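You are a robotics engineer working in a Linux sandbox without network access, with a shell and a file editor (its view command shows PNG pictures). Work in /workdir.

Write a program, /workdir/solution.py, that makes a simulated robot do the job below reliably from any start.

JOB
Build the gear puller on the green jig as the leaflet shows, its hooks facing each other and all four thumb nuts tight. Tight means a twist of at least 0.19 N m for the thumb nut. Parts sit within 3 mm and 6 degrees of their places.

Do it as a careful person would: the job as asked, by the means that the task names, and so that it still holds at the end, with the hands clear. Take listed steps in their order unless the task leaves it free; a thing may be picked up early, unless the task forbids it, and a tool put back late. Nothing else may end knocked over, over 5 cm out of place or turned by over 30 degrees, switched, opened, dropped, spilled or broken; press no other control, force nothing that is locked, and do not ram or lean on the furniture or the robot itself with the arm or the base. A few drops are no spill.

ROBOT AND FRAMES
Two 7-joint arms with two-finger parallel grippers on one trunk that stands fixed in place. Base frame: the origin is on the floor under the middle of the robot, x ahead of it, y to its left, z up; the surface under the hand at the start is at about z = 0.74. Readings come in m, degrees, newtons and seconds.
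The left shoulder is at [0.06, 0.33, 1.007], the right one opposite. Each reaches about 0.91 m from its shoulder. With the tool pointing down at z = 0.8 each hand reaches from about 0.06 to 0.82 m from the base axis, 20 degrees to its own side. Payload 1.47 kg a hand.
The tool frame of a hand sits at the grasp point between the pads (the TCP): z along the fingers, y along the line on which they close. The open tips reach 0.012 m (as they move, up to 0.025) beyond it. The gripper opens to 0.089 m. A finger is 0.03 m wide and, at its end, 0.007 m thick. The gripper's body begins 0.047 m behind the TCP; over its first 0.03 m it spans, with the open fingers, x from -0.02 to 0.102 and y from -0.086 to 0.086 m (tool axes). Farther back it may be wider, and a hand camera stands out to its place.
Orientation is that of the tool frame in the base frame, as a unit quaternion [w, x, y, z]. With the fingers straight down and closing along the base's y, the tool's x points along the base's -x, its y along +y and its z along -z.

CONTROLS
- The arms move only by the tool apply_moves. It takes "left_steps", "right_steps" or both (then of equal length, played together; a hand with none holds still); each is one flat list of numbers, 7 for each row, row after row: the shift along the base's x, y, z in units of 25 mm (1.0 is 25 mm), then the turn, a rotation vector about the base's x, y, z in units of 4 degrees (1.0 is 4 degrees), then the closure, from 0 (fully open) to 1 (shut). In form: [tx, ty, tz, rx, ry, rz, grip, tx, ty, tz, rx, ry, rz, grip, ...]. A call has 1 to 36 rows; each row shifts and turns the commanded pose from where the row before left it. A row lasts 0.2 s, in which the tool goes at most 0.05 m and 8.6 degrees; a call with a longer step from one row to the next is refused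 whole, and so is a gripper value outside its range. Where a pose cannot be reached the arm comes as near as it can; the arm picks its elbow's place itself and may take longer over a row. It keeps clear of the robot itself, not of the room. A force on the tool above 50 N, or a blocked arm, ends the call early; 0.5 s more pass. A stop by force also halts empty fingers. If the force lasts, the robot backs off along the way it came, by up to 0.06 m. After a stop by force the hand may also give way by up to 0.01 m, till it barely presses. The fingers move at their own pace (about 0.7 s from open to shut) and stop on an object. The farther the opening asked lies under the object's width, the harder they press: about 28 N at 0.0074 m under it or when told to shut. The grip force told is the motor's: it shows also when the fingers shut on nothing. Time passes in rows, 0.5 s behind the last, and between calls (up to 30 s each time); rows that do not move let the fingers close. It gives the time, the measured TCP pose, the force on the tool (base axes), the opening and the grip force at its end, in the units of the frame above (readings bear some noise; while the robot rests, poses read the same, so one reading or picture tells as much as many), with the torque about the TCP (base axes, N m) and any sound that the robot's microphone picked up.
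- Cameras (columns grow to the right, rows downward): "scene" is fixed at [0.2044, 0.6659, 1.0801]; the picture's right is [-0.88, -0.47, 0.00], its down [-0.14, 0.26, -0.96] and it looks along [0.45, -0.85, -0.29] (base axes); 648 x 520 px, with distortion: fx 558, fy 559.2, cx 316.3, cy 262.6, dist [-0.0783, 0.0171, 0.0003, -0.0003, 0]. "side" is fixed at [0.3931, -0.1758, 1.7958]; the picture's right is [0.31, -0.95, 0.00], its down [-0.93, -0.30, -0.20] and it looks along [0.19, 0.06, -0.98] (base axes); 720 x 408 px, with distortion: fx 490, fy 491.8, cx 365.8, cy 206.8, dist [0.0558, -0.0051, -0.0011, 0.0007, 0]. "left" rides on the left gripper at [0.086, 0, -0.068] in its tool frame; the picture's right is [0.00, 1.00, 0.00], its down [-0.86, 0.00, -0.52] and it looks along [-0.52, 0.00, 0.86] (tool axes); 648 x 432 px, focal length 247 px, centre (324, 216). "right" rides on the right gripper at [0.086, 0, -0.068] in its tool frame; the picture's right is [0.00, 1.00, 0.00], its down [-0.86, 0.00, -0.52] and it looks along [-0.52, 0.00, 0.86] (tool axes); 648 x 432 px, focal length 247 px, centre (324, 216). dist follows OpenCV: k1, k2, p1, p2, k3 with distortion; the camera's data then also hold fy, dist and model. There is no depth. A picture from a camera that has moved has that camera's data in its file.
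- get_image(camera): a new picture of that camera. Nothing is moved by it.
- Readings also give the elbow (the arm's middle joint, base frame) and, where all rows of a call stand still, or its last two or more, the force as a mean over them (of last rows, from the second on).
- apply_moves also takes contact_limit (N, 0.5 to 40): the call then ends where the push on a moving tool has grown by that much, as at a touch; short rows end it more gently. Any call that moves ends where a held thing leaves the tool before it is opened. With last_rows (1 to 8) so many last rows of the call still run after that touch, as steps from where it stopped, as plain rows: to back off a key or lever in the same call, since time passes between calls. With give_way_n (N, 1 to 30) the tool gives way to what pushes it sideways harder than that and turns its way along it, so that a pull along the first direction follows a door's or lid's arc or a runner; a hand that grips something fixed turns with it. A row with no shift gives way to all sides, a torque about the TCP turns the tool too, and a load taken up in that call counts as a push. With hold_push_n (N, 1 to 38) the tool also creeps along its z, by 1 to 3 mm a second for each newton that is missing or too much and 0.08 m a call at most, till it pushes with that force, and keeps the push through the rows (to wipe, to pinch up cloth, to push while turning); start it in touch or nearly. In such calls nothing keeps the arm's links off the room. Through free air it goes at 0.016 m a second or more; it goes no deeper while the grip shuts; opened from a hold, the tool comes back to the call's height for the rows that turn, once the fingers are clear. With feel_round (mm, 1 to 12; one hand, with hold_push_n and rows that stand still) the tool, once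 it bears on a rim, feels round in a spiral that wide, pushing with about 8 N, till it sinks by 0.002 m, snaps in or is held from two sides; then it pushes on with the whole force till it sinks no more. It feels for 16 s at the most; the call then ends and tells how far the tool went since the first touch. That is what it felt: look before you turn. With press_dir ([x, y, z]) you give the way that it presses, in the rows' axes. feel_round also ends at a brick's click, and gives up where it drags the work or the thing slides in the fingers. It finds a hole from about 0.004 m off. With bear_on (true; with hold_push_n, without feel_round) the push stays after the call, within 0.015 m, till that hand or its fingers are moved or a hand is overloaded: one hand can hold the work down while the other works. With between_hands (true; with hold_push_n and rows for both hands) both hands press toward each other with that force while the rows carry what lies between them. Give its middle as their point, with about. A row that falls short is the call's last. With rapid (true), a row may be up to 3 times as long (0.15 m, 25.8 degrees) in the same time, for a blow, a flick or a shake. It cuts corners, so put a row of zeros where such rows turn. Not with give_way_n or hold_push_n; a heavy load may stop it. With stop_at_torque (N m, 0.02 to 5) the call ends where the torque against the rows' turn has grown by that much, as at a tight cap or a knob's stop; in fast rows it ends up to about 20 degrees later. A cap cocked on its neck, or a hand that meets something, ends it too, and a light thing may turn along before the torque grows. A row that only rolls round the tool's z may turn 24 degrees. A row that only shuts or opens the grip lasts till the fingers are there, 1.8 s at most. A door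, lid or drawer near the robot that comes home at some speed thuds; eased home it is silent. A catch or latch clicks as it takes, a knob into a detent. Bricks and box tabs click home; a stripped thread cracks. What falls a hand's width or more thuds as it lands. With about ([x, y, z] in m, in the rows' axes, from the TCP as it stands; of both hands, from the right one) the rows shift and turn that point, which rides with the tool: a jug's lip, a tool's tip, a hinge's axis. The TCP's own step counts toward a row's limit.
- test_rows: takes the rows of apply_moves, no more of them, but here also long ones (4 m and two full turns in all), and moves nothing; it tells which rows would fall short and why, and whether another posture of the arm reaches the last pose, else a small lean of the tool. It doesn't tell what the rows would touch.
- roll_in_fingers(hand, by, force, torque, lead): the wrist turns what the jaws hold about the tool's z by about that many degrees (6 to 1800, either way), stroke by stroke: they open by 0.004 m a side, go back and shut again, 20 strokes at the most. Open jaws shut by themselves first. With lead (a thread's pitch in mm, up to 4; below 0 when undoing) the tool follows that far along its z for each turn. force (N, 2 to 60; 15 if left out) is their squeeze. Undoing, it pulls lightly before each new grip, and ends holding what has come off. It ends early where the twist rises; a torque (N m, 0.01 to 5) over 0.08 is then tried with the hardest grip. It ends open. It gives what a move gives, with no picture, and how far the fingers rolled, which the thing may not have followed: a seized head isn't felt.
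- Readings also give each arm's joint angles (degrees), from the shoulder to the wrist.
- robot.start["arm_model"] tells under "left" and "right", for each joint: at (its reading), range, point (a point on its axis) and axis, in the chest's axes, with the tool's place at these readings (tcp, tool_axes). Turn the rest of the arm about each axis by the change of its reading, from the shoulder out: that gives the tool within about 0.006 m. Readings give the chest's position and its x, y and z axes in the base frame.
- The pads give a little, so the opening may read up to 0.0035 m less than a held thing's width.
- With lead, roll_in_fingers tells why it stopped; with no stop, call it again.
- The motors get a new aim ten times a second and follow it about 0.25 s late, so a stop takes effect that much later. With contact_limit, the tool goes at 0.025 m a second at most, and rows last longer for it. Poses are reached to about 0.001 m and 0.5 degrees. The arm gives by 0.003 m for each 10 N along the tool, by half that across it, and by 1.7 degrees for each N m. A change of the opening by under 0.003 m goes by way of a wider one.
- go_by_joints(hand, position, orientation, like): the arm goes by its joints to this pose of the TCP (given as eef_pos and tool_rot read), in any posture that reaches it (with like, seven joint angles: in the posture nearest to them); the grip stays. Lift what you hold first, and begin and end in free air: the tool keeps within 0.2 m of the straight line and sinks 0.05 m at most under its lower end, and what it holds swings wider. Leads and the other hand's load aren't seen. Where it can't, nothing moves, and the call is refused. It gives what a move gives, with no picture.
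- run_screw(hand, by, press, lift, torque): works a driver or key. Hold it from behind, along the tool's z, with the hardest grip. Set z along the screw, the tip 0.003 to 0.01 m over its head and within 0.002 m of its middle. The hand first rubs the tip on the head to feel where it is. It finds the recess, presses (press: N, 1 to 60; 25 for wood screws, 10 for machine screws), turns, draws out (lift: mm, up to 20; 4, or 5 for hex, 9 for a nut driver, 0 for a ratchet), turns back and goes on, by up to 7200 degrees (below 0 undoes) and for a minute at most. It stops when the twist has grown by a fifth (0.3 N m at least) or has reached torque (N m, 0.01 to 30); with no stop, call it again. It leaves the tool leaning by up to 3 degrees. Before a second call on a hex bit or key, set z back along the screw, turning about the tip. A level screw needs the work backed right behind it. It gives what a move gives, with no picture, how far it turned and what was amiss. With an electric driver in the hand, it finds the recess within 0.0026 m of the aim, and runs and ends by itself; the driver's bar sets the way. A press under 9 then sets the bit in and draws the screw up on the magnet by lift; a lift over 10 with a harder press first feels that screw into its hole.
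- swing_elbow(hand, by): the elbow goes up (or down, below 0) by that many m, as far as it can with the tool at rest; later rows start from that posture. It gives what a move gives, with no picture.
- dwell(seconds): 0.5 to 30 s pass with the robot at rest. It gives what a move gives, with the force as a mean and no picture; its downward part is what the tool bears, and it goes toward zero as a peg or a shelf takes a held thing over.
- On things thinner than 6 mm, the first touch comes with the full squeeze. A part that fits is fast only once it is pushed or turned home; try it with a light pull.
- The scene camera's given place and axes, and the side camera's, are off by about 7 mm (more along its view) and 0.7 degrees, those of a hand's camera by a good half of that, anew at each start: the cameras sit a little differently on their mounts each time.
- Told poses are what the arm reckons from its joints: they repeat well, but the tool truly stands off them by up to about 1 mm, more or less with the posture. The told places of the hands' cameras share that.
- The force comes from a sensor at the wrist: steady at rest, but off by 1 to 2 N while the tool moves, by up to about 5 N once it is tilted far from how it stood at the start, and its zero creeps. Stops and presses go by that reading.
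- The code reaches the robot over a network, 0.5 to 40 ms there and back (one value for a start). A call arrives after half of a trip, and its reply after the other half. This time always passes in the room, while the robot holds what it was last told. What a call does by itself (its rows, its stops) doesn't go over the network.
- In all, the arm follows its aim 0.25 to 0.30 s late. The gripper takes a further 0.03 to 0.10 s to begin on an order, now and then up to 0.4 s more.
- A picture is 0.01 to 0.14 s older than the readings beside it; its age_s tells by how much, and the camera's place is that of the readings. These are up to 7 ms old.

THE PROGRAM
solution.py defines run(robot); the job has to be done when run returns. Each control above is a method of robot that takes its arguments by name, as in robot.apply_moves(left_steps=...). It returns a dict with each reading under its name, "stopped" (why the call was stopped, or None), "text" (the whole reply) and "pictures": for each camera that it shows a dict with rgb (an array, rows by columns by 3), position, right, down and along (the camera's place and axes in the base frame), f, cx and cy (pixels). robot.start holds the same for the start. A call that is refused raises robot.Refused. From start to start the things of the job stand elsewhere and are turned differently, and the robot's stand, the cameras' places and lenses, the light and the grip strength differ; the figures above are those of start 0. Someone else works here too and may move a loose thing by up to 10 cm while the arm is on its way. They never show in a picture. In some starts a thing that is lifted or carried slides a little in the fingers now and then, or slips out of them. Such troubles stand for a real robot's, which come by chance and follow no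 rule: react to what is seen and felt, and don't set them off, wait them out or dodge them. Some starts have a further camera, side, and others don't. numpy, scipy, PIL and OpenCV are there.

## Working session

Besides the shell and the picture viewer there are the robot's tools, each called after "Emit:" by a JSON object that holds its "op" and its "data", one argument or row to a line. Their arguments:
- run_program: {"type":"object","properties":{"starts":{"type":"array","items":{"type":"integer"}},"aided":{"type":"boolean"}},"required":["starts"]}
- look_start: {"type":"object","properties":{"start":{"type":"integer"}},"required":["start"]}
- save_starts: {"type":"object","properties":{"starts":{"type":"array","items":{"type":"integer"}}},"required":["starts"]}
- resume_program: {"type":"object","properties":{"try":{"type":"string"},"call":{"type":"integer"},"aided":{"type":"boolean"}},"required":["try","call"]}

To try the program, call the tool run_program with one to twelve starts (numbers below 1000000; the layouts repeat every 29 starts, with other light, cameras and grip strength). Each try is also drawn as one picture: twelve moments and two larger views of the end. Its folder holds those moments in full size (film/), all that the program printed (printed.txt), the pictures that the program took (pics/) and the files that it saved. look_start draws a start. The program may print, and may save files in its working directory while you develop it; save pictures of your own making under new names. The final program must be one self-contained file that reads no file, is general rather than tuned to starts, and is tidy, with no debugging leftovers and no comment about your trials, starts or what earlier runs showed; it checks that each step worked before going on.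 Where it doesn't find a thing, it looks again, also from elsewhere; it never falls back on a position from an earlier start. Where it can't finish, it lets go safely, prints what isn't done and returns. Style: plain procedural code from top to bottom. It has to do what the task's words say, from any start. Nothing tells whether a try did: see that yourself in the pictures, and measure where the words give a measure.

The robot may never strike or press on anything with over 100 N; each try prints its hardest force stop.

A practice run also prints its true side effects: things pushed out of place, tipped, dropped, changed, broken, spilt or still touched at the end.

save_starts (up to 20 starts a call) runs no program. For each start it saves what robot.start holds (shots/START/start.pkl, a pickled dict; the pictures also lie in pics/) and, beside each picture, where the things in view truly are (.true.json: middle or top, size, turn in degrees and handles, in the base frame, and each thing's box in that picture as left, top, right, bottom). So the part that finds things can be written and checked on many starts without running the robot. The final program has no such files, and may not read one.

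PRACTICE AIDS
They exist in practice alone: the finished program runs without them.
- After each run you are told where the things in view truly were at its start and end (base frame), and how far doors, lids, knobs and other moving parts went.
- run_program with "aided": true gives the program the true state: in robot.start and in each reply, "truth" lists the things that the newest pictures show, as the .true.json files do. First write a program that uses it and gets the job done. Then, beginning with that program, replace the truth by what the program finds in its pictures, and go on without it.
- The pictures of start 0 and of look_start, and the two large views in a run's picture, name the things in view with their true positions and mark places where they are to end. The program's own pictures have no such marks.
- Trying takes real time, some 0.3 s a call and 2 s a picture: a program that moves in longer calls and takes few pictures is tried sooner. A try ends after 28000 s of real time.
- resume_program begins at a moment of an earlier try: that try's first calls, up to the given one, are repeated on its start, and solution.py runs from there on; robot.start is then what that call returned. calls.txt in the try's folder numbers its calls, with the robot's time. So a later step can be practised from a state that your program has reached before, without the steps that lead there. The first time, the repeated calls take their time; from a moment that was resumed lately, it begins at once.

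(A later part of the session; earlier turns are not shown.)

```bash
cd /workdir && cat src/e_arm.py src/f_plan.py
```

```text
# ---------------------------------------------------------------- moving the arms

HANDS = ("right", "left")
SIDE, OTHER_HAND = {"left": 1, "right": -1}, {"left": "right", "right": "left"}
SHOULDER = {"left": np.array([0.06, 0.33, 1.007]), "right": np.array([0.06, -0.33, 1.007])}
UPPER_ARM, FOREARM, HAND_LENGTH, WRIST_OFFSET = 0.2977, 0.3512, 0.247, 0.076
BODY_POINTS = np.array(list(product((-45, 115), (-45, 45), (-48, -100)))) * MM


def pointing(side, tilt=0.0, lean=0.0):
    """A tool that points down, its camera towards the azimuth side, its fingers tilted that way and leaning across."""
    return pose(turn=(0, 0, side)) @ pose(turn=(0, -tilt, 0)) @ pose(turn=(180 + lean, 0, 0))


def reach(hand, tools):
    """For tool poses: the arm's length that is to spare (m) and the roll of the wrist (degrees)."""
    way, x, z = tools[..., :3, 3] - SHOULDER[hand], tools[..., :3, 0], tools[..., :3, 2]
    out = unit(way - (way * z).sum(axis=-1, keepdims=True) * z)
    spare = UPPER_ARM + FOREARM - np.linalg.norm(way - HAND_LENGTH * z - WRIST_OFFSET * out, axis=-1)
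    return spare, np.degrees(np.arctan2((np.cross(out, x) * z).sum(axis=-1), (out * x).sum(axis=-1)))


def posture(hand, tool):
    """The joint angles that reach a pose with the elbow up and the hand in the plane of the arm."""
    way, z = tool[:3, 3] - SHOULDER[hand], tool[:3, 2]
    out = unit(way - (way @ z) * z)
    normal, wrist = np.cross(out, z), way - HAND_LENGTH * z - WRIST_OFFSET * out
    span = min(length(wrist), UPPER_ARM + FOREARM - 1e-6)
    rise = np.degrees(np.arccos((UPPER_ARM ** 2 + span ** 2 - FOREARM ** 2) / (2 * UPPER_ARM * span))) + 10.16
    fall = np.degrees(np.arccos((FOREARM ** 2 + span ** 2 - UPPER_ARM ** 2) / (2 * FOREARM * span))) + 12.75
    upper, fore = (apply(pose(turn=-angle * normal), unit(wrist)) for angle in (rise, -fall))
    axes = Rotation.from_matrix(np.column_stack([np.cross(normal, upper), normal, upper]))
    first, second, third = axes.as_euler("ZYZ", degrees=True)
    if abs(third) > 90:
        first, second, third = wrapped(first + 180), -second, wrapped(third + 180)
    bend = np.degrees(np.arctan2(np.cross(fore, z) @ normal, fore @ z))
    sign = -SIDE[hand]
    return np.array([sign * first, second, sign * third, rise + fall, 0, bend, sign * reach(hand, tool)[1]])


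def tool_of(job, hand):
    w, x, y, z = job["reading"][hand + "_tool_rot"]
    return pose(job["reading"][hand + "_eef_pos"], Rotation.from_quat([x, y, z, w]).as_rotvec(degrees=True))


def opening_of(job, hand):
    return job["reading"][hand + "_opening"]


def send(job, hand, poses, **options):
    """Leads the arm's aim through the poses, one to a row. Gives why the arm stopped early, or None."""
    for first in range(0, len(poses), 36):
        steps = []
        for target in poses[first:first + 36]:
            aim, job["aim"][hand] = job["aim"][hand], target
            steps += [*(target - aim)[:3, 3] / 0.025, *turn_between(aim, target) / 4, job["grip"][hand]]
        job["reading"] = job["robot"].apply_moves(**{hand + "_steps": np.round(steps, 6).tolist()}, **options)
        log_reply(job, hand, "rows %d %s" % (len(steps) // 7, options or ""))  #DBG
        stopped = job["reading"]["stopped"] or ("out of reach" if "out of reach" in job["reading"]["text"] else None)
        if stopped:
            job["aim"][hand] = tool_of(job, hand)
            return stopped
    return None


def way_between(hand, start, end, step):
    """Poses on the straight line to the end, turning the way that keeps the wrist within its range."""
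    def split(tool):
        swing = Rotation.align_vectors([tool[:3, 2]], [-UP])[0].as_rotvec(degrees=True)
        side = azimuth(pose(turn=-swing)[:3, :3] @ tool[:3, 0])
        return np.r_[tool[:3, 3], swing, wrapped(side - azimuth(tool[:3, 3] - SHOULDER[hand]))]

    def poses_at(shares):
        return [pose(row[:3], row[3:6]) @ pointing(row[6] + azimuth(row[:3] - SHOULDER[hand]))
                for row in first + np.outer(shares, last - first)]

    first, last, shares = split(start), split(end), np.linspace(0, 1, 25)
    poses = poses_at(shares)
    rows = np.cumsum([0] + [max(length((b - a)[:3, 3]) / step, length(turn_between(a, b)) / 7.5) for a, b in zip(poses, poses[1:])])
    return poses_at(np.interp(np.linspace(0, rows[-1], int(rows[-1]) + 2)[1:], rows, shares))


def glide(job, hand, *targets, step=0.03):
    """Moves through free air. What the tool misses its target by is partly made up for in the next move."""
    poses = [job["aim"][hand]]
    for target in targets:
        poses += way_between(hand, poses[-1], target, step)
    stopped = send(job, hand, poses[1:])
    aim, tool = job["aim"][hand], tool_of(job, hand)
    miss, turn = (tool - aim)[:3, 3], turn_between(aim, tool)
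    log(job, "   . miss", hand[0], miss / MM, turn, "spare", reach(hand, aim)[0] / MM)  #DBG
    share = 1.0 if length(miss) > 2 * MM or length(turn) > 1.5 else 0.25
    job["aim"][hand] = shifted(pose(aim[:3, 3], turn * share) @ pose(-aim[:3, 3]) @ aim, miss * share)
    return stopped


def move(job, hand, *targets, step=0.03):
    """Moves through the targets; stuck on the way, the arm goes up and over by its joints. Gives whether it got there."""
    stopped = glide(job, hand, *targets, step=step)
    if stopped and "left the tool" not in stopped:
        log(job, "STUCK", stopped, job["reading"]["text"][-300:].replace("\n", " "))  #DBG
        glide(job, hand, risen(hand, job["aim"][hand], 0.05), drawn_in(job, hand, job["aim"][hand], 0.93))
        straighten_arm(job, hand, drawn_in(job, hand, targets[-1], 0.93))
        stopped = glide(job, hand, risen(hand, targets[-1], 0.04), targets[-1])
    return not stopped


def lower(job, hand, target, step, limit):
    """Goes straight down to the target, or until the tool meets something. Gives how high above it the tool ends."""
    height = (job["aim"][hand] - target)[2, 3]
    if length(turn_between(job["aim"][hand], target)) > 3 or length((job["aim"][hand] - target)[:2, 3]) > 0.005:
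        glide(job, hand, raised(target, height))
    poses = [raised(target, rise) for rise in np.linspace(height, 0, int(abs(height) / step) + 2)[1:]]
    if send(job, hand, poses, contact_limit=limit):
        job["aim"][hand] = raised(target, (tool_of(job, hand) - target)[2, 3])
    return (tool_of(job, hand) - target)[2, 3]


def risen(hand, tool, by):
    """The tool straight above its place: by so much, or as far as the arm reaches."""
    while by > 0 and reach(hand, raised(tool, by))[0] < 0.002:
        by -= 0.002
    return raised(tool, max(by, 0.0))


def lift(job, hand, by):
    glide(job, hand, risen(hand, job["aim"][hand], by), step=0.012)


def set_opening(job, hand, opening):
    job["grip"][hand] = float(np.clip(1 - opening / WIDE_OPEN, 0, 1))


def work_fingers(job, hand, opening):
    set_opening(job, hand, opening)
    send(job, hand, [job["aim"][hand]])


def straighten_arm(job, hand, tool):
    """Goes to a pose in free air by the joints, into the plain posture, if the arm can."""
    x, y, z, w = Rotation.from_matrix(tool[:3, :3]).as_quat().tolist()
    try:
        job["reading"] = job["robot"].go_by_joints(hand=hand, position=tool[:3, 3].tolist(), orientation=[w, x, y, z],
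                                                   like=posture(hand, tool).tolist())
        job["aim"][hand] = tool_of(job, hand) if job["reading"]["stopped"] else tool
        log_reply(job, hand, "joints")  #DBG
    except job["robot"].Refused:
        log(job, "REFUSED joints", show(tool))  #DBG
        glide(job, hand, tool)


def parking(hand):
    return shifted(pointing(30 * SIDE[hand]), (0.36, 0.50 * SIDE[hand], 1.05))


def is_parked(job, hand):
    return length((job["aim"][hand] - parking(hand))[:3, 3]) < 0.02


def drawn_in(job, hand, tool, height):
    """The tool at this height or above, drawn towards its shoulder until it is in easy reach and clear of the leaflet."""
    tool = raised(tool, max(0.0, height - tool[2, 3]))
    back = unit((SHOULDER[hand] - tool[:3, 3]) * [1, 1, 0]) * 0.005
    for _ in range(80):
        ahead, _, up = apply(inverse(job["leaflet"]) @ tool, BODY_POINTS).T
        if reach(hand, tool)[0] > 0.004 and (ahead < up / LEAFLET_SLOPE - 0.025).all():
            break
        tool = shifted(tool, back)
    return tool


def crossing(job, hand, target, height):
    """The poses by which the tool goes up, over everything on the table, and to above the target."""
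    start = job["aim"][hand]
    if length((target - start)[:2, 3]) < 0.012 and length(turn_between(start, target)) < 12:
        return []
    ends = [risen(hand, tool, min(height - tool[2, 3], 0.06)) for tool in (start, target)]
    return [ends[0], drawn_in(job, hand, start, height), drawn_in(job, hand, target, height), ends[1]]


def park(job, hand):
    return is_parked(job, hand) or move(job, hand, *crossing(job, hand, parking(hand), 0.95)[:2], parking(hand), step=0.045)


def travel(job, hand, target):
    """Takes the empty hand to a pose, with the other hand out of the way. Gives whether it got there."""
    way = crossing(job, hand, target, 0.89)
    if not park(job, OTHER_HAND[hand]) or (way and not move(job, hand, *way[:3], step=0.045)):
        return False
    if way and np.abs(job["reading"][hand + "_joint angles"] - posture(hand, way[2])).max() > 15:
        straighten_arm(job, hand, way[2])
    return move(job, hand, *way[3:], target)


def take_picture(job, hand):
    shot = job["robot"].get_image(camera=hand)
    job["truth"] = shot.get("truth")  #DBG
    shot = shot["pictures"][hand]
    picture = {"rgb": shot["rgb"], "smooth": cv2.GaussianBlur(shot["rgb"].astype(np.float32), (0, 0), 0.6),
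               "f": shot["f"], "centre": np.array([shot["cx"], shot["cy"]]) - 0.5,
               "tool": tool_of(job, hand), "opening": opening_of(job, hand), "leaflet": job["leaflet"]}
    set_mount(picture, job["mount"][hand])
    log_picture(job, hand, picture)  #DBG
    return picture


# ---------------------------------------------------------------- choosing grasps

MAP_CORNER, MAP_SIZE = np.array([0.1, -0.75]), (1000, 1500)
MARGINS = (1, 2, 4)
SYMMETRY = {"bolt": 60, "nut": 15, "strap": 180}


def everything(job):
    return [job["jig"]] + job["fixtures"] + job["seated"] + job["loose"]


def box_points(x, y, z, spacing):
    """Points over the faces of a box that is given by its three ranges in mm."""
    axes = [np.linspace(low, high, int(np.ceil(abs(high - low) / spacing)) + 1) for low, high in (x, y, z)]
    points = np.stack(np.meshgrid(*axes), axis=-1).reshape(-1, 3)
    return points[(points == [x[0], y[0], z[0]]).any(axis=1) | (points == [x[1], y[1], z[1]]).any(axis=1)] * MM


@lru_cache(None)
def gripper_points(opening, width):
    """Points over a gripper that stands at this opening, with its tips as far out as they come on a part of this width."""
    pad, tip = opening / 2 / MM, tip_reach(width) / MM
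    finger = np.vstack([box_points((-15.5, 15.5), (pad, pad + 7), (tip - 36, tip), 7),
                        box_points((-8, 8), (pad + 8, pad + 14.5), (tip - 36, tip - 14), 9),
                        box_points((-17, 17), (pad, pad + 34), (-50, tip - 44), 18)])
    return np.vstack([finger, finger * [1, -1, 1], box_points((-42, 112), (-45, 45), (-100, -48), 30)])


def relief(job):
    """Maps in mm cells of how high things stand, grown sideways by each of the margins."""
    heights = np.full(MAP_SIZE, TABLE - MM, np.float32)
    tops = [apply(thing["pose"], piece) for thing in everything(job) for piece in SHAPES[thing["kind"]]["pieces"]]
    for rise in np.arange(0, 0.3, 0.005):
        band = oblong(rise / LEAFLET_SLOPE - 0.009, 0.16, -LEAFLET_WIDTH / 2 - 0.007, LEAFLET_WIDTH / 2 + 0.007)
        tops.append(apply(job["leaflet"], at_height(band, rise + 0.005)))
    for top in sorted(tops, key=lambda corners: corners[:, 2].max()):
        cells = ((top[:, :2] - MAP_CORNER) / MM * 16)[:, ::-1].astype(np.int32)
        cv2.fillConvexPoly(heights, cv2.convexHull(cells), float(top[:, 2].max()), shift=4)
    return [cv2.dilate(heights, cv2.getStructuringElement(cv2.MORPH_ELLIPSE, (2 * m + 1, 2 * m + 1))) for m in MARGINS]


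def crowding(maps, tool, points):
    """The cost of how near the points of a tool come to things: 0 with room to spare, infinite in collision."""
    points = apply(tool, points)
    cells = tuple(np.clip(((points[:, :2] - MAP_CORNER) / MM).round().astype(int), 0, np.array(MAP_SIZE) - 1).T)
    for heights, cost in zip(maps[::-1], (0, 4, 14)):
        if (points[:, 2] > heights[cells]).all():
            return cost
    return np.inf


def grasps_at(use, site, sides, width, touch, lows, tilts, slides=(0,), leans=(0,), cost=0.0):
    """Grasps round a site of a part (all in mm and degrees, in the part's frame).

    Their use is to "seat" the part, to "turn" it over, or only to "move" it to a better place. The pads should
    cover the patch touch = (half its length, lowest z, highest z). A low is the height of the lowest fingertip;
    a slide moves the fingers towards the camera's side.
    """
    half, bottom, top = touch
    patch = np.array([[x, 0, z] for x in np.linspace(-half, half, 7) for z in np.linspace(bottom, top, 7)])
    tip, grasps = tip_reach(width * MM) / MM, []
    corners = prism(oblong(-15.5, 15.5, -width / 2 - 7, width / 2 + 7), tip, tip)
    for low, tilt, slide, lean in product(lows, tilts, slides, leans):
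        tool = shifted(pointing(0, tilt, lean), (slide, 0, (bottom + top) / 2))
        tool = shifted(tool, tool[:3, 2] * (low - apply(tool, corners)[:, 2].min()) / tool[2, 2])
        x, _, z = apply(inverse(tool), patch).T
        covered = ((np.abs(x) < 15) & (z < tip - 0.3) & (z > tip - 36)).mean()
        if covered > 0.12:
            tool[:3, 3] *= MM
            price = cost + 0.25 * abs(tilt) + 2.0 * abs(lean) + 0.4 * abs(slide) + 15 * (1 - covered)
            grasps += [{"tool": flat(site[0] * MM, site[1] * MM, 0, side) @ tool, "width": width * MM, "cost": price,
                        "low": low * MM, "side": side, "use": "move" if lean else use} for side in sides]
    return grasps


ALL_ROUND, LENGTHWISE, CROSSWISE = range(0, 360, 15), (0, 180), (90, 270)
LEANS = (0, 4, -4, 8, -8, 16, -16, 24, -24)
LEG_GRASPS = [grasp for use, x, width, cost in (("seat", -41, 15, 0), ("seat", -34, 15.5, 2), ("turn", -24, 16, 8),
                                                ("seat", -52, 14, 4), ("move", -63, 13, 12)) for side in LENGTHWISE
              for grasp in grasps_at(use, (x, 0), [side], width, (14, 1, 15), (2, 12.6), range(0, 43, 6), (0,), LEANS, cost + side / 60)]
EDGEWISE_LEG_GRASPS = [grasp for use, x in (("turn", -24), ("move", -41), ("move", -60))
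                       for grasp in grasps_at(use, (x, 0), LENGTHWISE, 16, (14, 3, 16), (2,), range(0, 43, 6), (0,), LEANS[:5])]
GRASPS = {
    "bolt": grasps_at("seat", (0, 0), ALL_ROUND, 8, (0, 24, 37), (21,), (0, 6, 12), (0, 5, -5))
    + grasps_at("seat", (0, 0), ALL_ROUND, 8, (0, 22, 37), (16,), range(18, 43, 6), (0, 5, -5))
    + grasps_at("move", (0, 0), ALL_ROUND, 8, (0, 22, 37), (16,), (48, 54), (0, -6)),
    "nut": grasps_at("seat", (0, 0), ALL_ROUND, 23.5, (0, 4.5, 14.5), (3.5,), (0,))
    + grasps_at("seat", (0, 0), ALL_ROUND, 23.5, (0, 4.5, 14.5), (2.5,), (12,), cost=45)
    + grasps_at("move", (0, 0), ALL_ROUND, 23.5, (0, 4.5, 14.5), (1.5,), range(0, 49, 6), (0, 5, 9, -5, -9)),
    "strap": grasps_at("seat", (0, 0), LENGTHWISE, 20, (14, 0.7, 3.3), (0.2,), (0, 2, 4))
    + [grasp for x in (10, -10, 20, -20, 30, -30)
       for grasp in grasps_at("move", (x, 0), LENGTHWISE, 20, (14, 0.7, 3.3), (0.2,), (0, 3), cost=abs(x) / 3)]
    + grasps_at("move", (0, 0), CROSSWISE, 75, (4, -2, 6), (-4, -8, -12), range(0, 49, 6), (0, 6), cost=10)
    + grasps_at("move", (0, 0), CROSSWISE, 75, (4, -2, 6), (0.2,), range(0, 37, 6), (0, 6, 11), cost=25),
    "yoke": grasps_at("seat", (0, 0), LENGTHWISE, 84, (3, 1, 15), (1.5,), range(0, 43, 6), (0, 6))
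    + [grasp for x, side in product((31, -31), LENGTHWISE)
       for grasp in grasps_at("move", (x, 0), [side], 11, (14, 7, 9), (1.5,), range(0, 37, 6), (0,), LEANS[:7], 10)]
    + [grasp for y, side in ((-23, 90), (-28, 90), (23, 270), (28, 270))
       for grasp in grasps_at("move", (0, y), [side], 22.5, (14, 1, 15), (2,), range(0, 49, 6), (0,), LEANS[:5], abs(y) - 15)],
    "left leg": LEG_GRASPS,
    "right leg": LEG_GRASPS,
    "hook-up leg": EDGEWISE_LEG_GRASPS,
    "hook-down leg": EDGEWISE_LEG_GRASPS,
    "lying bolt": grasps_at("turn", (6, 0), [0], 8, (10, 4.5, 5.5), (1,), [-32], [-9.5])
    + grasps_at("move", (4, 0), LENGTHWISE, 8, (12, 4.5, 5.5), (1,), range(0, 43, 6), (0,), LEANS[:7]),
    "lying nut": grasps_at("turn", (0, 0), [0], 23.5, (5, 11, 12), (1,), [-32], [2])
    + grasps_at("move", (0, 0), LENGTHWISE, 23.5, (5, 11, 12), (2,), range(0, 43, 6), (0,), LEANS),
    "upturned nut": grasps_at("turn", (0, 0), ALL_ROUND, 16.1, (0, 12, 15), (11.8,), [0])
    + grasps_at("move", (0, 0), ALL_ROUND, 23.5, (0, 0.5, 10.5), (1.5,), range(0, 43, 6), (0, 5, -5)),
}
TAKING_OVER = {"leg": grasps_at("move", (-62, 0), LENGTHWISE, 14, (14, 1, 15), (-2,), [0]),
               "nut": grasps_at("move", (0, 0), LENGTHWISE, 23.5, (0, 4.5, 14.5), (6.5,), [0])}
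MEETING_PLACE = (0.45, 0, 0.92)


def tool_cost(maps, hand, tool, points):
    """The cost of working at this tool pose, from the arm's reach and the room round the fingers."""
    spare, roll = reach(hand, np.array([tool, raised(tool, 0.055)]))
    wrist = apply(tool, (0, 0, -HAND_LENGTH))
    across = -SIDE[hand] * azimuth(wrist - SHOULDER[hand])
    if spare.min() < 0.002 or spare.max() > 0.36 or np.abs(roll).max() > 162 or wrist[0] < 0.22 or across > 56:
        return np.inf
    return crowding(maps, tool, points) + max(0.0, 0.012 - spare.min()) * 300 + abs(roll[0]) / 90 + max(0.0, across - 42) * 1.5


def best_gap(maps, hand, tool, width):
    """The cost of a tool pose with the fingers apart for a part of this width, and the opening that suits it."""
    wide, narrow = (min(width + more, WIDE_OPEN) for more in (0.012, 0.005))
    cost = tool_cost(maps, hand, tool, gripper_points(wide, width))
    if cost < 4:
        return cost, wide
    return min((cost, wide), (tool_cost(maps, hand, tool, gripper_points(narrow, width)) + 3, narrow))


def best_seating(maps, hand, kind, seat, held, width):
    """The cheapest of the like ways to put a held part on its seat: cost, the part's pose, opening to let go."""
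    ways = []
    for turn in range(0, 360, SYMMETRY.get(kind, 360)):
        place = seat @ flat(0, 0, 0, turn)
        cost, opening = best_gap(maps, hand, place @ inverse(held), width)
        ways.append((cost, turn, place, opening))
    cost, _, place, opening = min(ways, key=lambda way: way[:2])
    return cost, place, opening


def meeting(hand, held, kind):
    """The poses of the giving and the taking tool at which a part, held as this kind, can change hands. Or None."""
    centred = pose(-middle_of(kind, pose()))
    for yaw, roll, grasp in product(LENGTHWISE, (45, -45, 90, -90), TAKING_OVER[family(kind)]):
        place = flat(*MEETING_PLACE, yaw) @ pose(turn=(roll, 0, 0)) @ centred
        tools = place @ inverse(held), place @ grasp["tool"]
        if all(tool[0, 0] > 0.5 and tool[2, 2] < 0.15 and tool[1, 2] * side < -0.5 for tool, side in zip(tools, (SIDE[hand], -SIDE[hand]))):
            return tools
    return None


def grasp_prices(job, maps, kind, step):
    """The costs, by (hand, number of grasp), of the grasps that seat a part for a step, or turn it the way that is wanted."""
    prices, wanted, seat = {}, step["kind"], job["jig"]["pose"] @ step["seat"]
    for hand, (number, grasp) in product(HANDS, enumerate(GRASPS[kind])):
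        if grasp["use"] == ("seat" if kind == wanted else "turn"):
            held, cost = inverse(grasp["tool"]), 0
            if kind == wanted:
                cost = best_seating(maps, hand, kind, seat, held, grasp["width"])[0]
            elif family(kind) == "leg" and not meeting(hand, held @ LIES[kind] @ inverse(LIES[wanted]), wanted):
                cost = np.inf
            if cost < np.inf:
                prices[hand, number] = cost + grasp["cost"]
    return prices


def best_grasp(maps, part, prices):
    """The cheapest grasp on a part, given their prices. Grasps like those that have failed on it cost more."""
    best, grasps = {"cost": np.inf}, GRASPS[part["kind"]]
    for (hand, number), price in sorted(prices.items(), key=lambda item: item[1]):
        if price >= best["cost"]:
            break
        grasp = grasps[number]
        tool = part["pose"] @ grasp["tool"]
        cost, opening = best_gap(maps, hand, tool, grasp["width"])
        cost += 12 * sum(length(turn_between(tool, failed)) < 10 for failed in part.get("failed", []))
        if price + cost < best["cost"]:
            best = {"cost": price + cost, "hand": hand, "grasp": grasp, "opening": opening, "part": part}
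    return best


def plan_fetch(job, parts, step, only_move=False):
    """Which of these like parts to take for a step and how: directly if that is good, or else by way of the table."""
    maps, kind = relief(job), parts[0]["kind"]
    direct = {key: price + 3 * is_parked(job, key[0]) for key, price in grasp_prices(job, maps, kind, step).items()}
    by_table = {(hand, number): grasp["cost"] + 25 + min(direct.values(), default=np.inf) + 3 * is_parked(job, hand)
                for hand, (number, grasp) in product(HANDS, enumerate(GRASPS[kind]))}
    plans = []
    for part in parts:
        plan = best_grasp(maps, part, by_table)
        plans.append({**plan, "direct": False, "cost": plan["cost"] + 10 * part.get("moves", 0)})
        if part["pose"][2, 3] in FLOORS and not only_move:
            plans.append({**best_grasp(maps, part, direct), "direct": True})
    return {**min(plans, key=lambda plan: plan["cost"]), "step": step}


def tool_to_leave(hold, place):
    """The tool's pose that leaves a held part at a place on the table, a little above it if the fingers reach lower."""
    tool = place @ inverse(hold["held"])
    return raised(tool, max(0.0, TABLE + 0.2 * MM - apply(tool, gripper_points(hold["width"], hold["width"]))[:, 2].min()))


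def plan_put_down(job, hold, step):
    """A free place on the table where a held part can be left and then taken well, and the opening to let go of it."""
    part, hand, jig = hold["part"], hold["hand"], job["jig"]["pose"]
    maps, corners = relief(job), SHAPES[part["kind"]]["corners"]
    prices = grasp_prices(job, maps, part["kind"], step)
    taken = np.vstack([points_of(thing) for thing in everything(job)])[:, :2]
    middle = middle_of(part["kind"], pose()) * [1, 1, 0]
    room = np.linalg.norm(corners[:, :2] - middle[:2], axis=1).max() + 0.04
    spots = [jig[:2, 3] + (x, y) for x in np.arange(-0.24, 0.05, 0.02) for y in np.arange(-0.28, 0.29, 0.02) if max(-x, abs(y)) > 0.11]
    spots.sort(key=lambda spot: max(0.0, room - np.linalg.norm(taken - spot, axis=1).min()) * 10 + length(spot - jig[:2, 3]))
    best = (np.inf, part["pose"], hold["width"] + 0.005)
    for rank, (x, y) in enumerate(spots[:200:4]):
        if best[0] < 2 * rank + min(prices.values(), default=0) + 4:
            break
        for yaw in range(0, 360, 30):
            place = flat(x, y, TABLE, yaw) @ pose(-middle)
            cost, opening = best_gap(maps, hand, tool_to_leave(hold, place), hold["width"])
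            cost += 2 * rank + length(turn_between(job["aim"][hand] @ hold["held"], place)) / 90
            if cost < best[0]:
                cost += min(best_grasp(maps, {"kind": part["kind"], "pose": place}, prices)["cost"], 200)
                best = min(best, (cost, place, opening), key=lambda item: item[0])
    return best[1:]
```

```bash
cd /workdir && cat src/g_stock.py src/h_handle.py
```

```text
# ---------------------------------------------------------------- taking stock

NEEDED = {"yoke": 1, "leg": 2, "nut": 4, "strap": 4, "bolt": 4}
LEAST_SCORE = {"yoke": 0.45, "leg": 0.45, "nut": 0.48, "strap": 0.42, "bolt": 0.4}
FIRST_SPOTS = np.array([(0.42, 0.33), (0.58, 0.33), (0.74, 0.33), (0.74, 0.11), (0.58, 0.11), (0.42, 0.11)])
OTHER_SPOTS = np.array([(0.35, 0.22), (0.5, 0.4), (0.66, 0.4), (0.84, 0.38), (0.84, 0.2), (0.66, 0.22), (0.5, 0.22),
                        (0.35, 0.04), (0.5, 0.04), (0.66, 0.04), (0.8, 0.04)])
NEAR_SPOTS = [[(-0.07, 0), (0.03, 0.06), (0.03, -0.06)], [(-0.12, 0.07), (-0.12, -0.07), (-0.02, 0), (0.1, 0)]]


def look_over(job, hand, spots, height):
    """Pictures of each of the spots from above, with the fingers wide open."""
    pictures = []
    for x, y in spots:
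        eye = np.clip(x, 0.42, 0.74)
        tool = pointing(0, 28 + np.degrees(np.arctan2(x - eye, height - TABLE)))
        set_opening(job, hand, WIDE_OPEN)
        travel(job, hand, drawn_in(job, hand, shifted(tool, (eye, y, height) - apply(tool, MOUNT[:3, 3])), 0))
        pictures.append(take_picture(job, hand))
    return pictures


def look_all_over(job, spots, height):
    return [picture for hand in HANDS for picture in look_over(job, hand, spots * [1, SIDE[hand]], height)]


def survey(job):
    """Looks over the whole table with both hands, and learns how their cameras sit."""
    pictures = []
    for hand in HANDS:
        straighten_arm(job, hand, parking(hand))
    for hand in HANDS:
        own = look_over(job, hand, FIRST_SPOTS * [1, SIDE[hand]], 1.02)
        job["mount"][hand], found = camera_mount(own)
        log(job, "mount", hand, found, (inverse(MOUNT) @ job["mount"][hand])[:3, 3] / MM)  #DBG
        for picture in own:
            set_mount(picture, job["mount"][hand])
        pictures += own
    return pictures


def place_of(thing):
    return middle_of(thing["kind"], thing["pose"])


def points_of(thing):
    return apply(thing["pose"], SHAPES[thing["kind"]]["points"][::3])


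def depths(points, things):
    """How deep each point lies in the table or in one of the things; below 0, how far outside it is."""
    solids = [solid @ inverse(thing["pose"]) for thing in things for solid in SHAPES[thing["kind"]]["solids"]]
    return np.max([TABLE - points[:, 2]] + [-(points @ solid[:, :3].T + solid[:, 3]).max(axis=1) for solid in solids], axis=0)


def coincides(thing, others):
    """Whether much of a thing's upper half lies in or on the others."""
    points = points_of(thing)
    return (depths(points[points[:, 2] >= np.median(points[:, 2])], others) > -1.5 * MM).mean() > 0.3


def lacking(job, kind):
    return NEEDED[family(kind)] - sum(family(part["kind"]) == family(kind) for part in job["seated"] + job["loose"])


def is_plausible(job, thing):
    """Whether something that looks like a part rests on what is there, and is neither a known thing nor inside one."""
    depth = depths(points_of(thing), everything(job))
    rests = depth.max() > -5 * MM or (thing["pose"][2, 3] == RAIL_TOP and not job["fixtures"])
    return rests and (depth > 3 * MM).mean() < 0.15 and not coincides(thing, everything(job))


def add_parts(job, things):
    """Adds the best of these things to the loose parts, as far as such parts are lacking."""
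    for thing in things:
        thing["score"] -= 0.08 * sum(other["kind"] == thing["kind"] and coincides(thing, [other]) for other in job["mistakes"])
    for thing in sorted(things, key=lambda thing: -thing["score"]):
        if lacking(job, thing["kind"]) and thing["score"] > LEAST_SCORE[family(thing["kind"])] and is_plausible(job, thing):
            job["loose"].append(thing)
            log(job, "found", thing["kind"], thing["score"], show(thing["pose"]))  #DBG
        elif thing["score"] > 0.36 and job["reading"]["clock"] > 80 and not coincides(thing, job["seated"] + job["loose"][:-1]):  #DBG
            log(job, "   not", thing["kind"], thing["score"], show(thing["pose"]), is_plausible(job, thing))  #DBG


def work_place(job, near=None):
    """The window of the table round the jig where its parts may be, or the part of that near a place."""
    x, y, _ = job["jig"]["pose"][:3, 3]
    low, high = np.array([0.23, y - 0.475]), np.array([x + 0.38, y + 0.47])
    if near is not None:
        low, high = np.maximum(low, np.minimum(near, high) - 0.17), np.minimum(high, np.maximum(near, low) + 0.17)
    return low[0], high[0], low[1], high[1]


def look_for(job, names, near=None):
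    """Searches for the lacking parts of these names, however they lie: near a place first, then all over the table."""
    rounds = [(None, FIRST_SPOTS, 1.02), (None, OTHER_SPOTS, 0.97)]
    if near is not None:
        rounds[:0] = [(near, near + np.array(spots), 0.97) for spots in NEAR_SPOTS]
    for middle, spots, height in rounds:
        kinds = [kind for kind in LIES if family(kind) in names and lacking(job, kind)]
        if not kinds:
            return
        log(job, "LOOK", "ALL OVER" if middle is None else "NEAR", names, middle)  #DBG
        if middle is None:
            pictures = look_all_over(job, spots, height)
        else:
            pictures = look_over(job, "left" if middle[1] > 0 else "right", spots, height)
        add_parts(job, [thing for kind in kinds for thing in search(pictures, work_place(job, middle), kind, 12)])


def note_rest(job):
    """Takes note of the straps' rest, from the straps that lie on it."""
    straps = np.array([part["pose"][:3, 3] for part in job["loose"] if part["kind"] == "strap" and part["pose"][2, 3] == RAIL_TOP])
    if len(straps) > 1:
        along = np.linalg.svd(straps - straps.mean(axis=0))[2][0]
        job["fixtures"] = [{"kind": "rest", "pose": flat(*straps.mean(axis=0)[:2], TABLE, azimuth(along))}]


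def find_jig(pictures):
    jigs = [jig for jig in search(pictures, (0.3, 0.9, -0.45, 0.45), "jig", 2, JIG_TOP) if jig["score"] > 0.45]
    return max(jigs, key=lambda jig: jig["score"], default=None)


def take_stock(job):
    """Finds the jig, the leaflet, the parts and the straps' rest. Gives whether the jig is there."""
    pictures = survey(job)
    job["jig"] = find_jig(pictures)
    if not job["jig"]:
        pictures += look_all_over(job, OTHER_SPOTS, 1.02)
        job["jig"] = find_jig(pictures)
    if not job["jig"]:
        return False
    job["leaflet"] = leaflet_foot(pictures, job["jig"]["pose"])
    log(job, "jig", job["jig"]["score"], show(job["jig"]["pose"]), "leaflet", show(job["leaflet"]))  #DBG
    for picture in pictures:
        picture["leaflet"] = job["leaflet"]
    for name, count in NEEDED.items():
        kinds, floor = [kind for kind in LIES if family(kind) == name and kind not in FALLEN], RAIL_TOP if name == "strap" else TABLE
        add_parts(job, [thing for kind in kinds for thing in search(pictures, work_place(job), kind, 3 * count + 2, floor)])
        note_rest(job)
    look_for(job, NEEDED)
    note_rest(job)
    return True


# ---------------------------------------------------------------- picking up, turning over and putting down


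def neighbours(job, thing):
    return [(SHAPES[other["kind"]], other["pose"]) for other in everything(job)
            if other is not thing and length(place_of(other) - place_of(thing)) < 0.15]


def forget(job, part):
    job["loose"] = [other for other in job["loose"] if other is not part]


def check_place(job, picture, part):
    """Fits a loose part anew. Gives whether it lies as was thought; if it isn't there at all, it is searched for."""
    old, others = dict(part), neighbours(job, part)
    fits = [(*fit_thing([picture], kind, old["pose"] @ flat(0, 0, 0, more), (7, 4, 2, 1.5), others), kind)
            for kind in LIES if family(kind) == family(old["kind"]) for more in LOOKS[kind].get("close", [0])]
    bonus = {kind: looks.get("favour", 0) - looks.get("handicap", 0) + 0.05 * (kind == old["kind"]) for kind, looks in LOOKS.items()}
    place, found, kind = max(fits, key=lambda item: item[1] + bonus[item[2]])
    log(job, "check", kind, found, [round(float(item[1]), 2) for item in fits], show(place), "was", old["kind"], show(old["pose"]), view=(kind, place))  #DBG
    if found < 0.34:
        forget(job, part)
        job["mistakes"].append(part)
        look_for(job, [family(kind)], place_of(part)[:2])
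        return False
    part.update(kind=kind, pose=place)
    return kind == old["kind"] and length(place_of(part) - place_of(old)) < 4 * MM


def is_held(job, hold):
    return job["grip"][hold["hand"]] == 1 and opening_of(job, hold["hand"]) > hold["width"] - 5 * MM


def has_slid(job, picture, hold):
    """Looks whether the held part has slid or turned between the pads, and if so takes note of its new pose."""
    pads, kind = pose((0, 0, tip_reach(hold["width"]) - 0.006)), hold["part"]["kind"]

    def fit_from(start, spread, spans):
        def moved(values):
            return pads @ pose(start[:3] + values[:3], start[3:] + values[3:]) @ inverse(pads) @ hold["held"]

        term = (picture, SHAPES[kind], lambda v: inverse(picture["mount"]) @ moved(v), [picture["fingers"]])
        values, found, _ = fit([term], spread, spans)
        return moved(values), found[0]

    _, before = fit_from(np.zeros(6), (0.3 * MM, 0.2 * MM, 0.3 * MM, 0.4, 0.4, 0.4), (2, 1.5))
    held, found = max((fit_from(np.array([0, 0, drop * MM, 0, pitch, 0]), (3 * MM, 0.4 * MM, 3 * MM, 2, 6, 2), (7, 4, 2, 1.5))
                       for drop, pitch in product((0, 6), (0, 12, -12))), key=lambda item: item[1])
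    shown = visible_edges(picture, SHAPES[kind], inverse(picture["mount"]) @ held, [picture["fingers"]])
    new, old = (to_pixels(picture, apply(inverse(picture["mount"]) @ frame, SHAPES[kind]["points"][shown])) for frame in (held, hold["held"]))
    shift = np.percentile(np.linalg.norm(new - old, axis=1), 75) if len(shown) else 0
    slid = shift > 4 and found > max(0.33, before * (2 if kind in ("bolt", "nut") else 1.35))
    log(job, "SLID" if slid else "held", kind, before, found, shift, show(held), "was", show(hold["held"]), "op", opening_of(job, hold["hand"]) / MM, view=(kind, picture["tool"] @ held))  #DBG
    if slid:
        hold["held"] = held
    return slid


def let_go(job, hand, opening, rise=0.04):
    work_fingers(job, hand, opening)
    lift(job, hand, rise)


def grip_at(job, hand, tool, grasp):
    """Lowers the open fingers to a grasp, feeling for the floor if they have to come near it, and shuts them."""
    feel_floor = 0 < grasp["low"] < MM
    if lower(job, hand, raised(tool, 0.004 * feel_floor), 0.005, 5) > 2 * MM:
        return False
    if feel_floor:
        floor = lower(job, hand, raised(tool, -0.005), 0.0007, 2) - 0.005
        log(job, "touch", floor / MM)  #DBG
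        send(job, hand, [raised(tool, np.clip(floor, -0.002, 0.002) + 0.0008)])
    work_fingers(job, hand, 0)
    return -2.5 * MM < opening_of(job, hand) - grasp["width"] < (2.5 if grasp["use"] == "seat" else 5) * MM


def pick(job, plan):
    """Takes a part as planned and lifts it. Gives the hold, or None if the fingers didn't get it."""
    part, hand, grasp = plan["part"], plan["hand"], plan["grasp"]
    planned, hover = part["pose"] @ grasp["tool"], max(0.04, TABLE + 0.056 - part["pose"][2, 3] - max(grasp["low"], 0))
    log(job, "PICK", part["kind"], hand, plan["direct"], plan["cost"], show(planned), plan["opening"], grasp["low"])  #DBG
    set_opening(job, hand, max(plan["opening"], 0.06))
    if not travel(job, hand, raised(planned, hover)):
        part.setdefault("failed", []).append(planned)
        return None
    if not check_place(job, take_picture(job, hand), part):
        return None
    tool = part["pose"] @ grasp["tool"]
    if part["kind"] == "bolt":
        tool = swung(tool, part["pose"][:3, 3], turn_between(tool, planned)[2])
    work_fingers(job, hand, plan["opening"])
    if not grip_at(job, hand, tool, grasp):
        log(job, "MISSED", opening_of(job, hand))  #DBG
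        let_go(job, hand, plan["opening"], hover)
        part.setdefault("failed", []).append(planned)
        return None
    forget(job, part)
    x, _, z = (inverse(tool_of(job, hand)) @ tool)[:3, 3]
    sag = 2 * length((apply(tool, (0, 0, tip_reach(grasp["width"]) - 0.008)) - place_of(part))[:2])
    lift(job, hand, hover)
    return {"part": dict(part), "hand": hand, "width": grasp["width"], "sag": sag,
            "held": pose((x, 0, z)) @ inverse(tool) @ part["pose"]}


def carry(job, hold, target):
    """Takes a held part over everything on the table until the tool is at the target. Gives whether it got there."""
    hand, corners = hold["hand"], SHAPES[hold["part"]["kind"]]["corners"]
    hanging = max(tool[2, 3] - apply(tool @ hold["held"], corners)[:, 2].min() for tool in (job["aim"][hand], target))
    way = crossing(job, hand, target, TABLE + 0.06 + hanging + hold["sag"])
    return is_held(job, hold) and move(job, hand, *way, target) and is_held(job, hold)


def put_down(job, hold, step):
    """Leaves a held part on the table where it is easy to take again. Gives whether it got there."""
    hand, part = hold["hand"], hold["part"]
    place, opening = plan_put_down(job, hold, step)
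    tool = tool_to_leave(hold, place)
    log(job, "PUT DOWN", part["kind"], show(place), show(tool))  #DBG
    if not carry(job, hold, raised(tool, 0.03)):
        return False
    if lower(job, hand, raised(tool, 0.006), 0.004, 6) < 2 * MM and is_held(job, hold):
        lower(job, hand, raised(tool, -0.005), 0.001, 3)
    log(job, "touch", (tool_of(job, hand) - tool)[2, 3] / MM)  #DBG
    let_go(job, hand, opening)
    job["loose"].append({"kind": part["kind"], "pose": place, "moves": part.get("moves", 0) + 1})
    return True


def hand_over(job, hold, held, wanted):
    """Turns a part over by passing it to the other hand. If that hand misses it, the hold stays as it was."""
    giver, taker, tools = hold["hand"], OTHER_HAND[hold["hand"]], meeting(hold["hand"], held, wanted)
    if not tools or not carry(job, hold, tools[0]):
        return
    back, width = pose((0, 0, -0.06)), TAKING_OVER[family(wanted)][0]["width"]
    set_opening(job, taker, width + 0.018)
    if move(job, taker, tools[1] @ back) and not glide(job, taker, tools[1], step=0.01):
        work_fingers(job, taker, 0)
        log(job, "TAKEN", opening_of(job, taker))  #DBG
        if abs(opening_of(job, taker) - width) < 4 * MM:
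            hold.update(hand=taker, width=width, held=inverse(tools[1]) @ tools[0] @ held)
            hold["part"]["kind"] = wanted
    free = OTHER_HAND[hold["hand"]]
    work_fingers(job, free, width + 0.018)
    glide(job, free, job["aim"][free] @ back, step=0.015)
    park(job, free)


def turn_over(job, hold, wanted, grasp):
    """Gets a held part the right way up: a lying one just by the way it is put down, any other with both hands."""
    kind = hold["part"]["kind"]
    held = hold["held"] @ flat(0, 0, 0, grasp["side"] * (kind == "upturned nut")) @ LIES[kind] @ inverse(LIES[wanted])
    if kind.startswith("lying"):
        hold["held"], hold["part"]["kind"] = held, wanted
    else:
        hand_over(job, hold, held, wanted)
```

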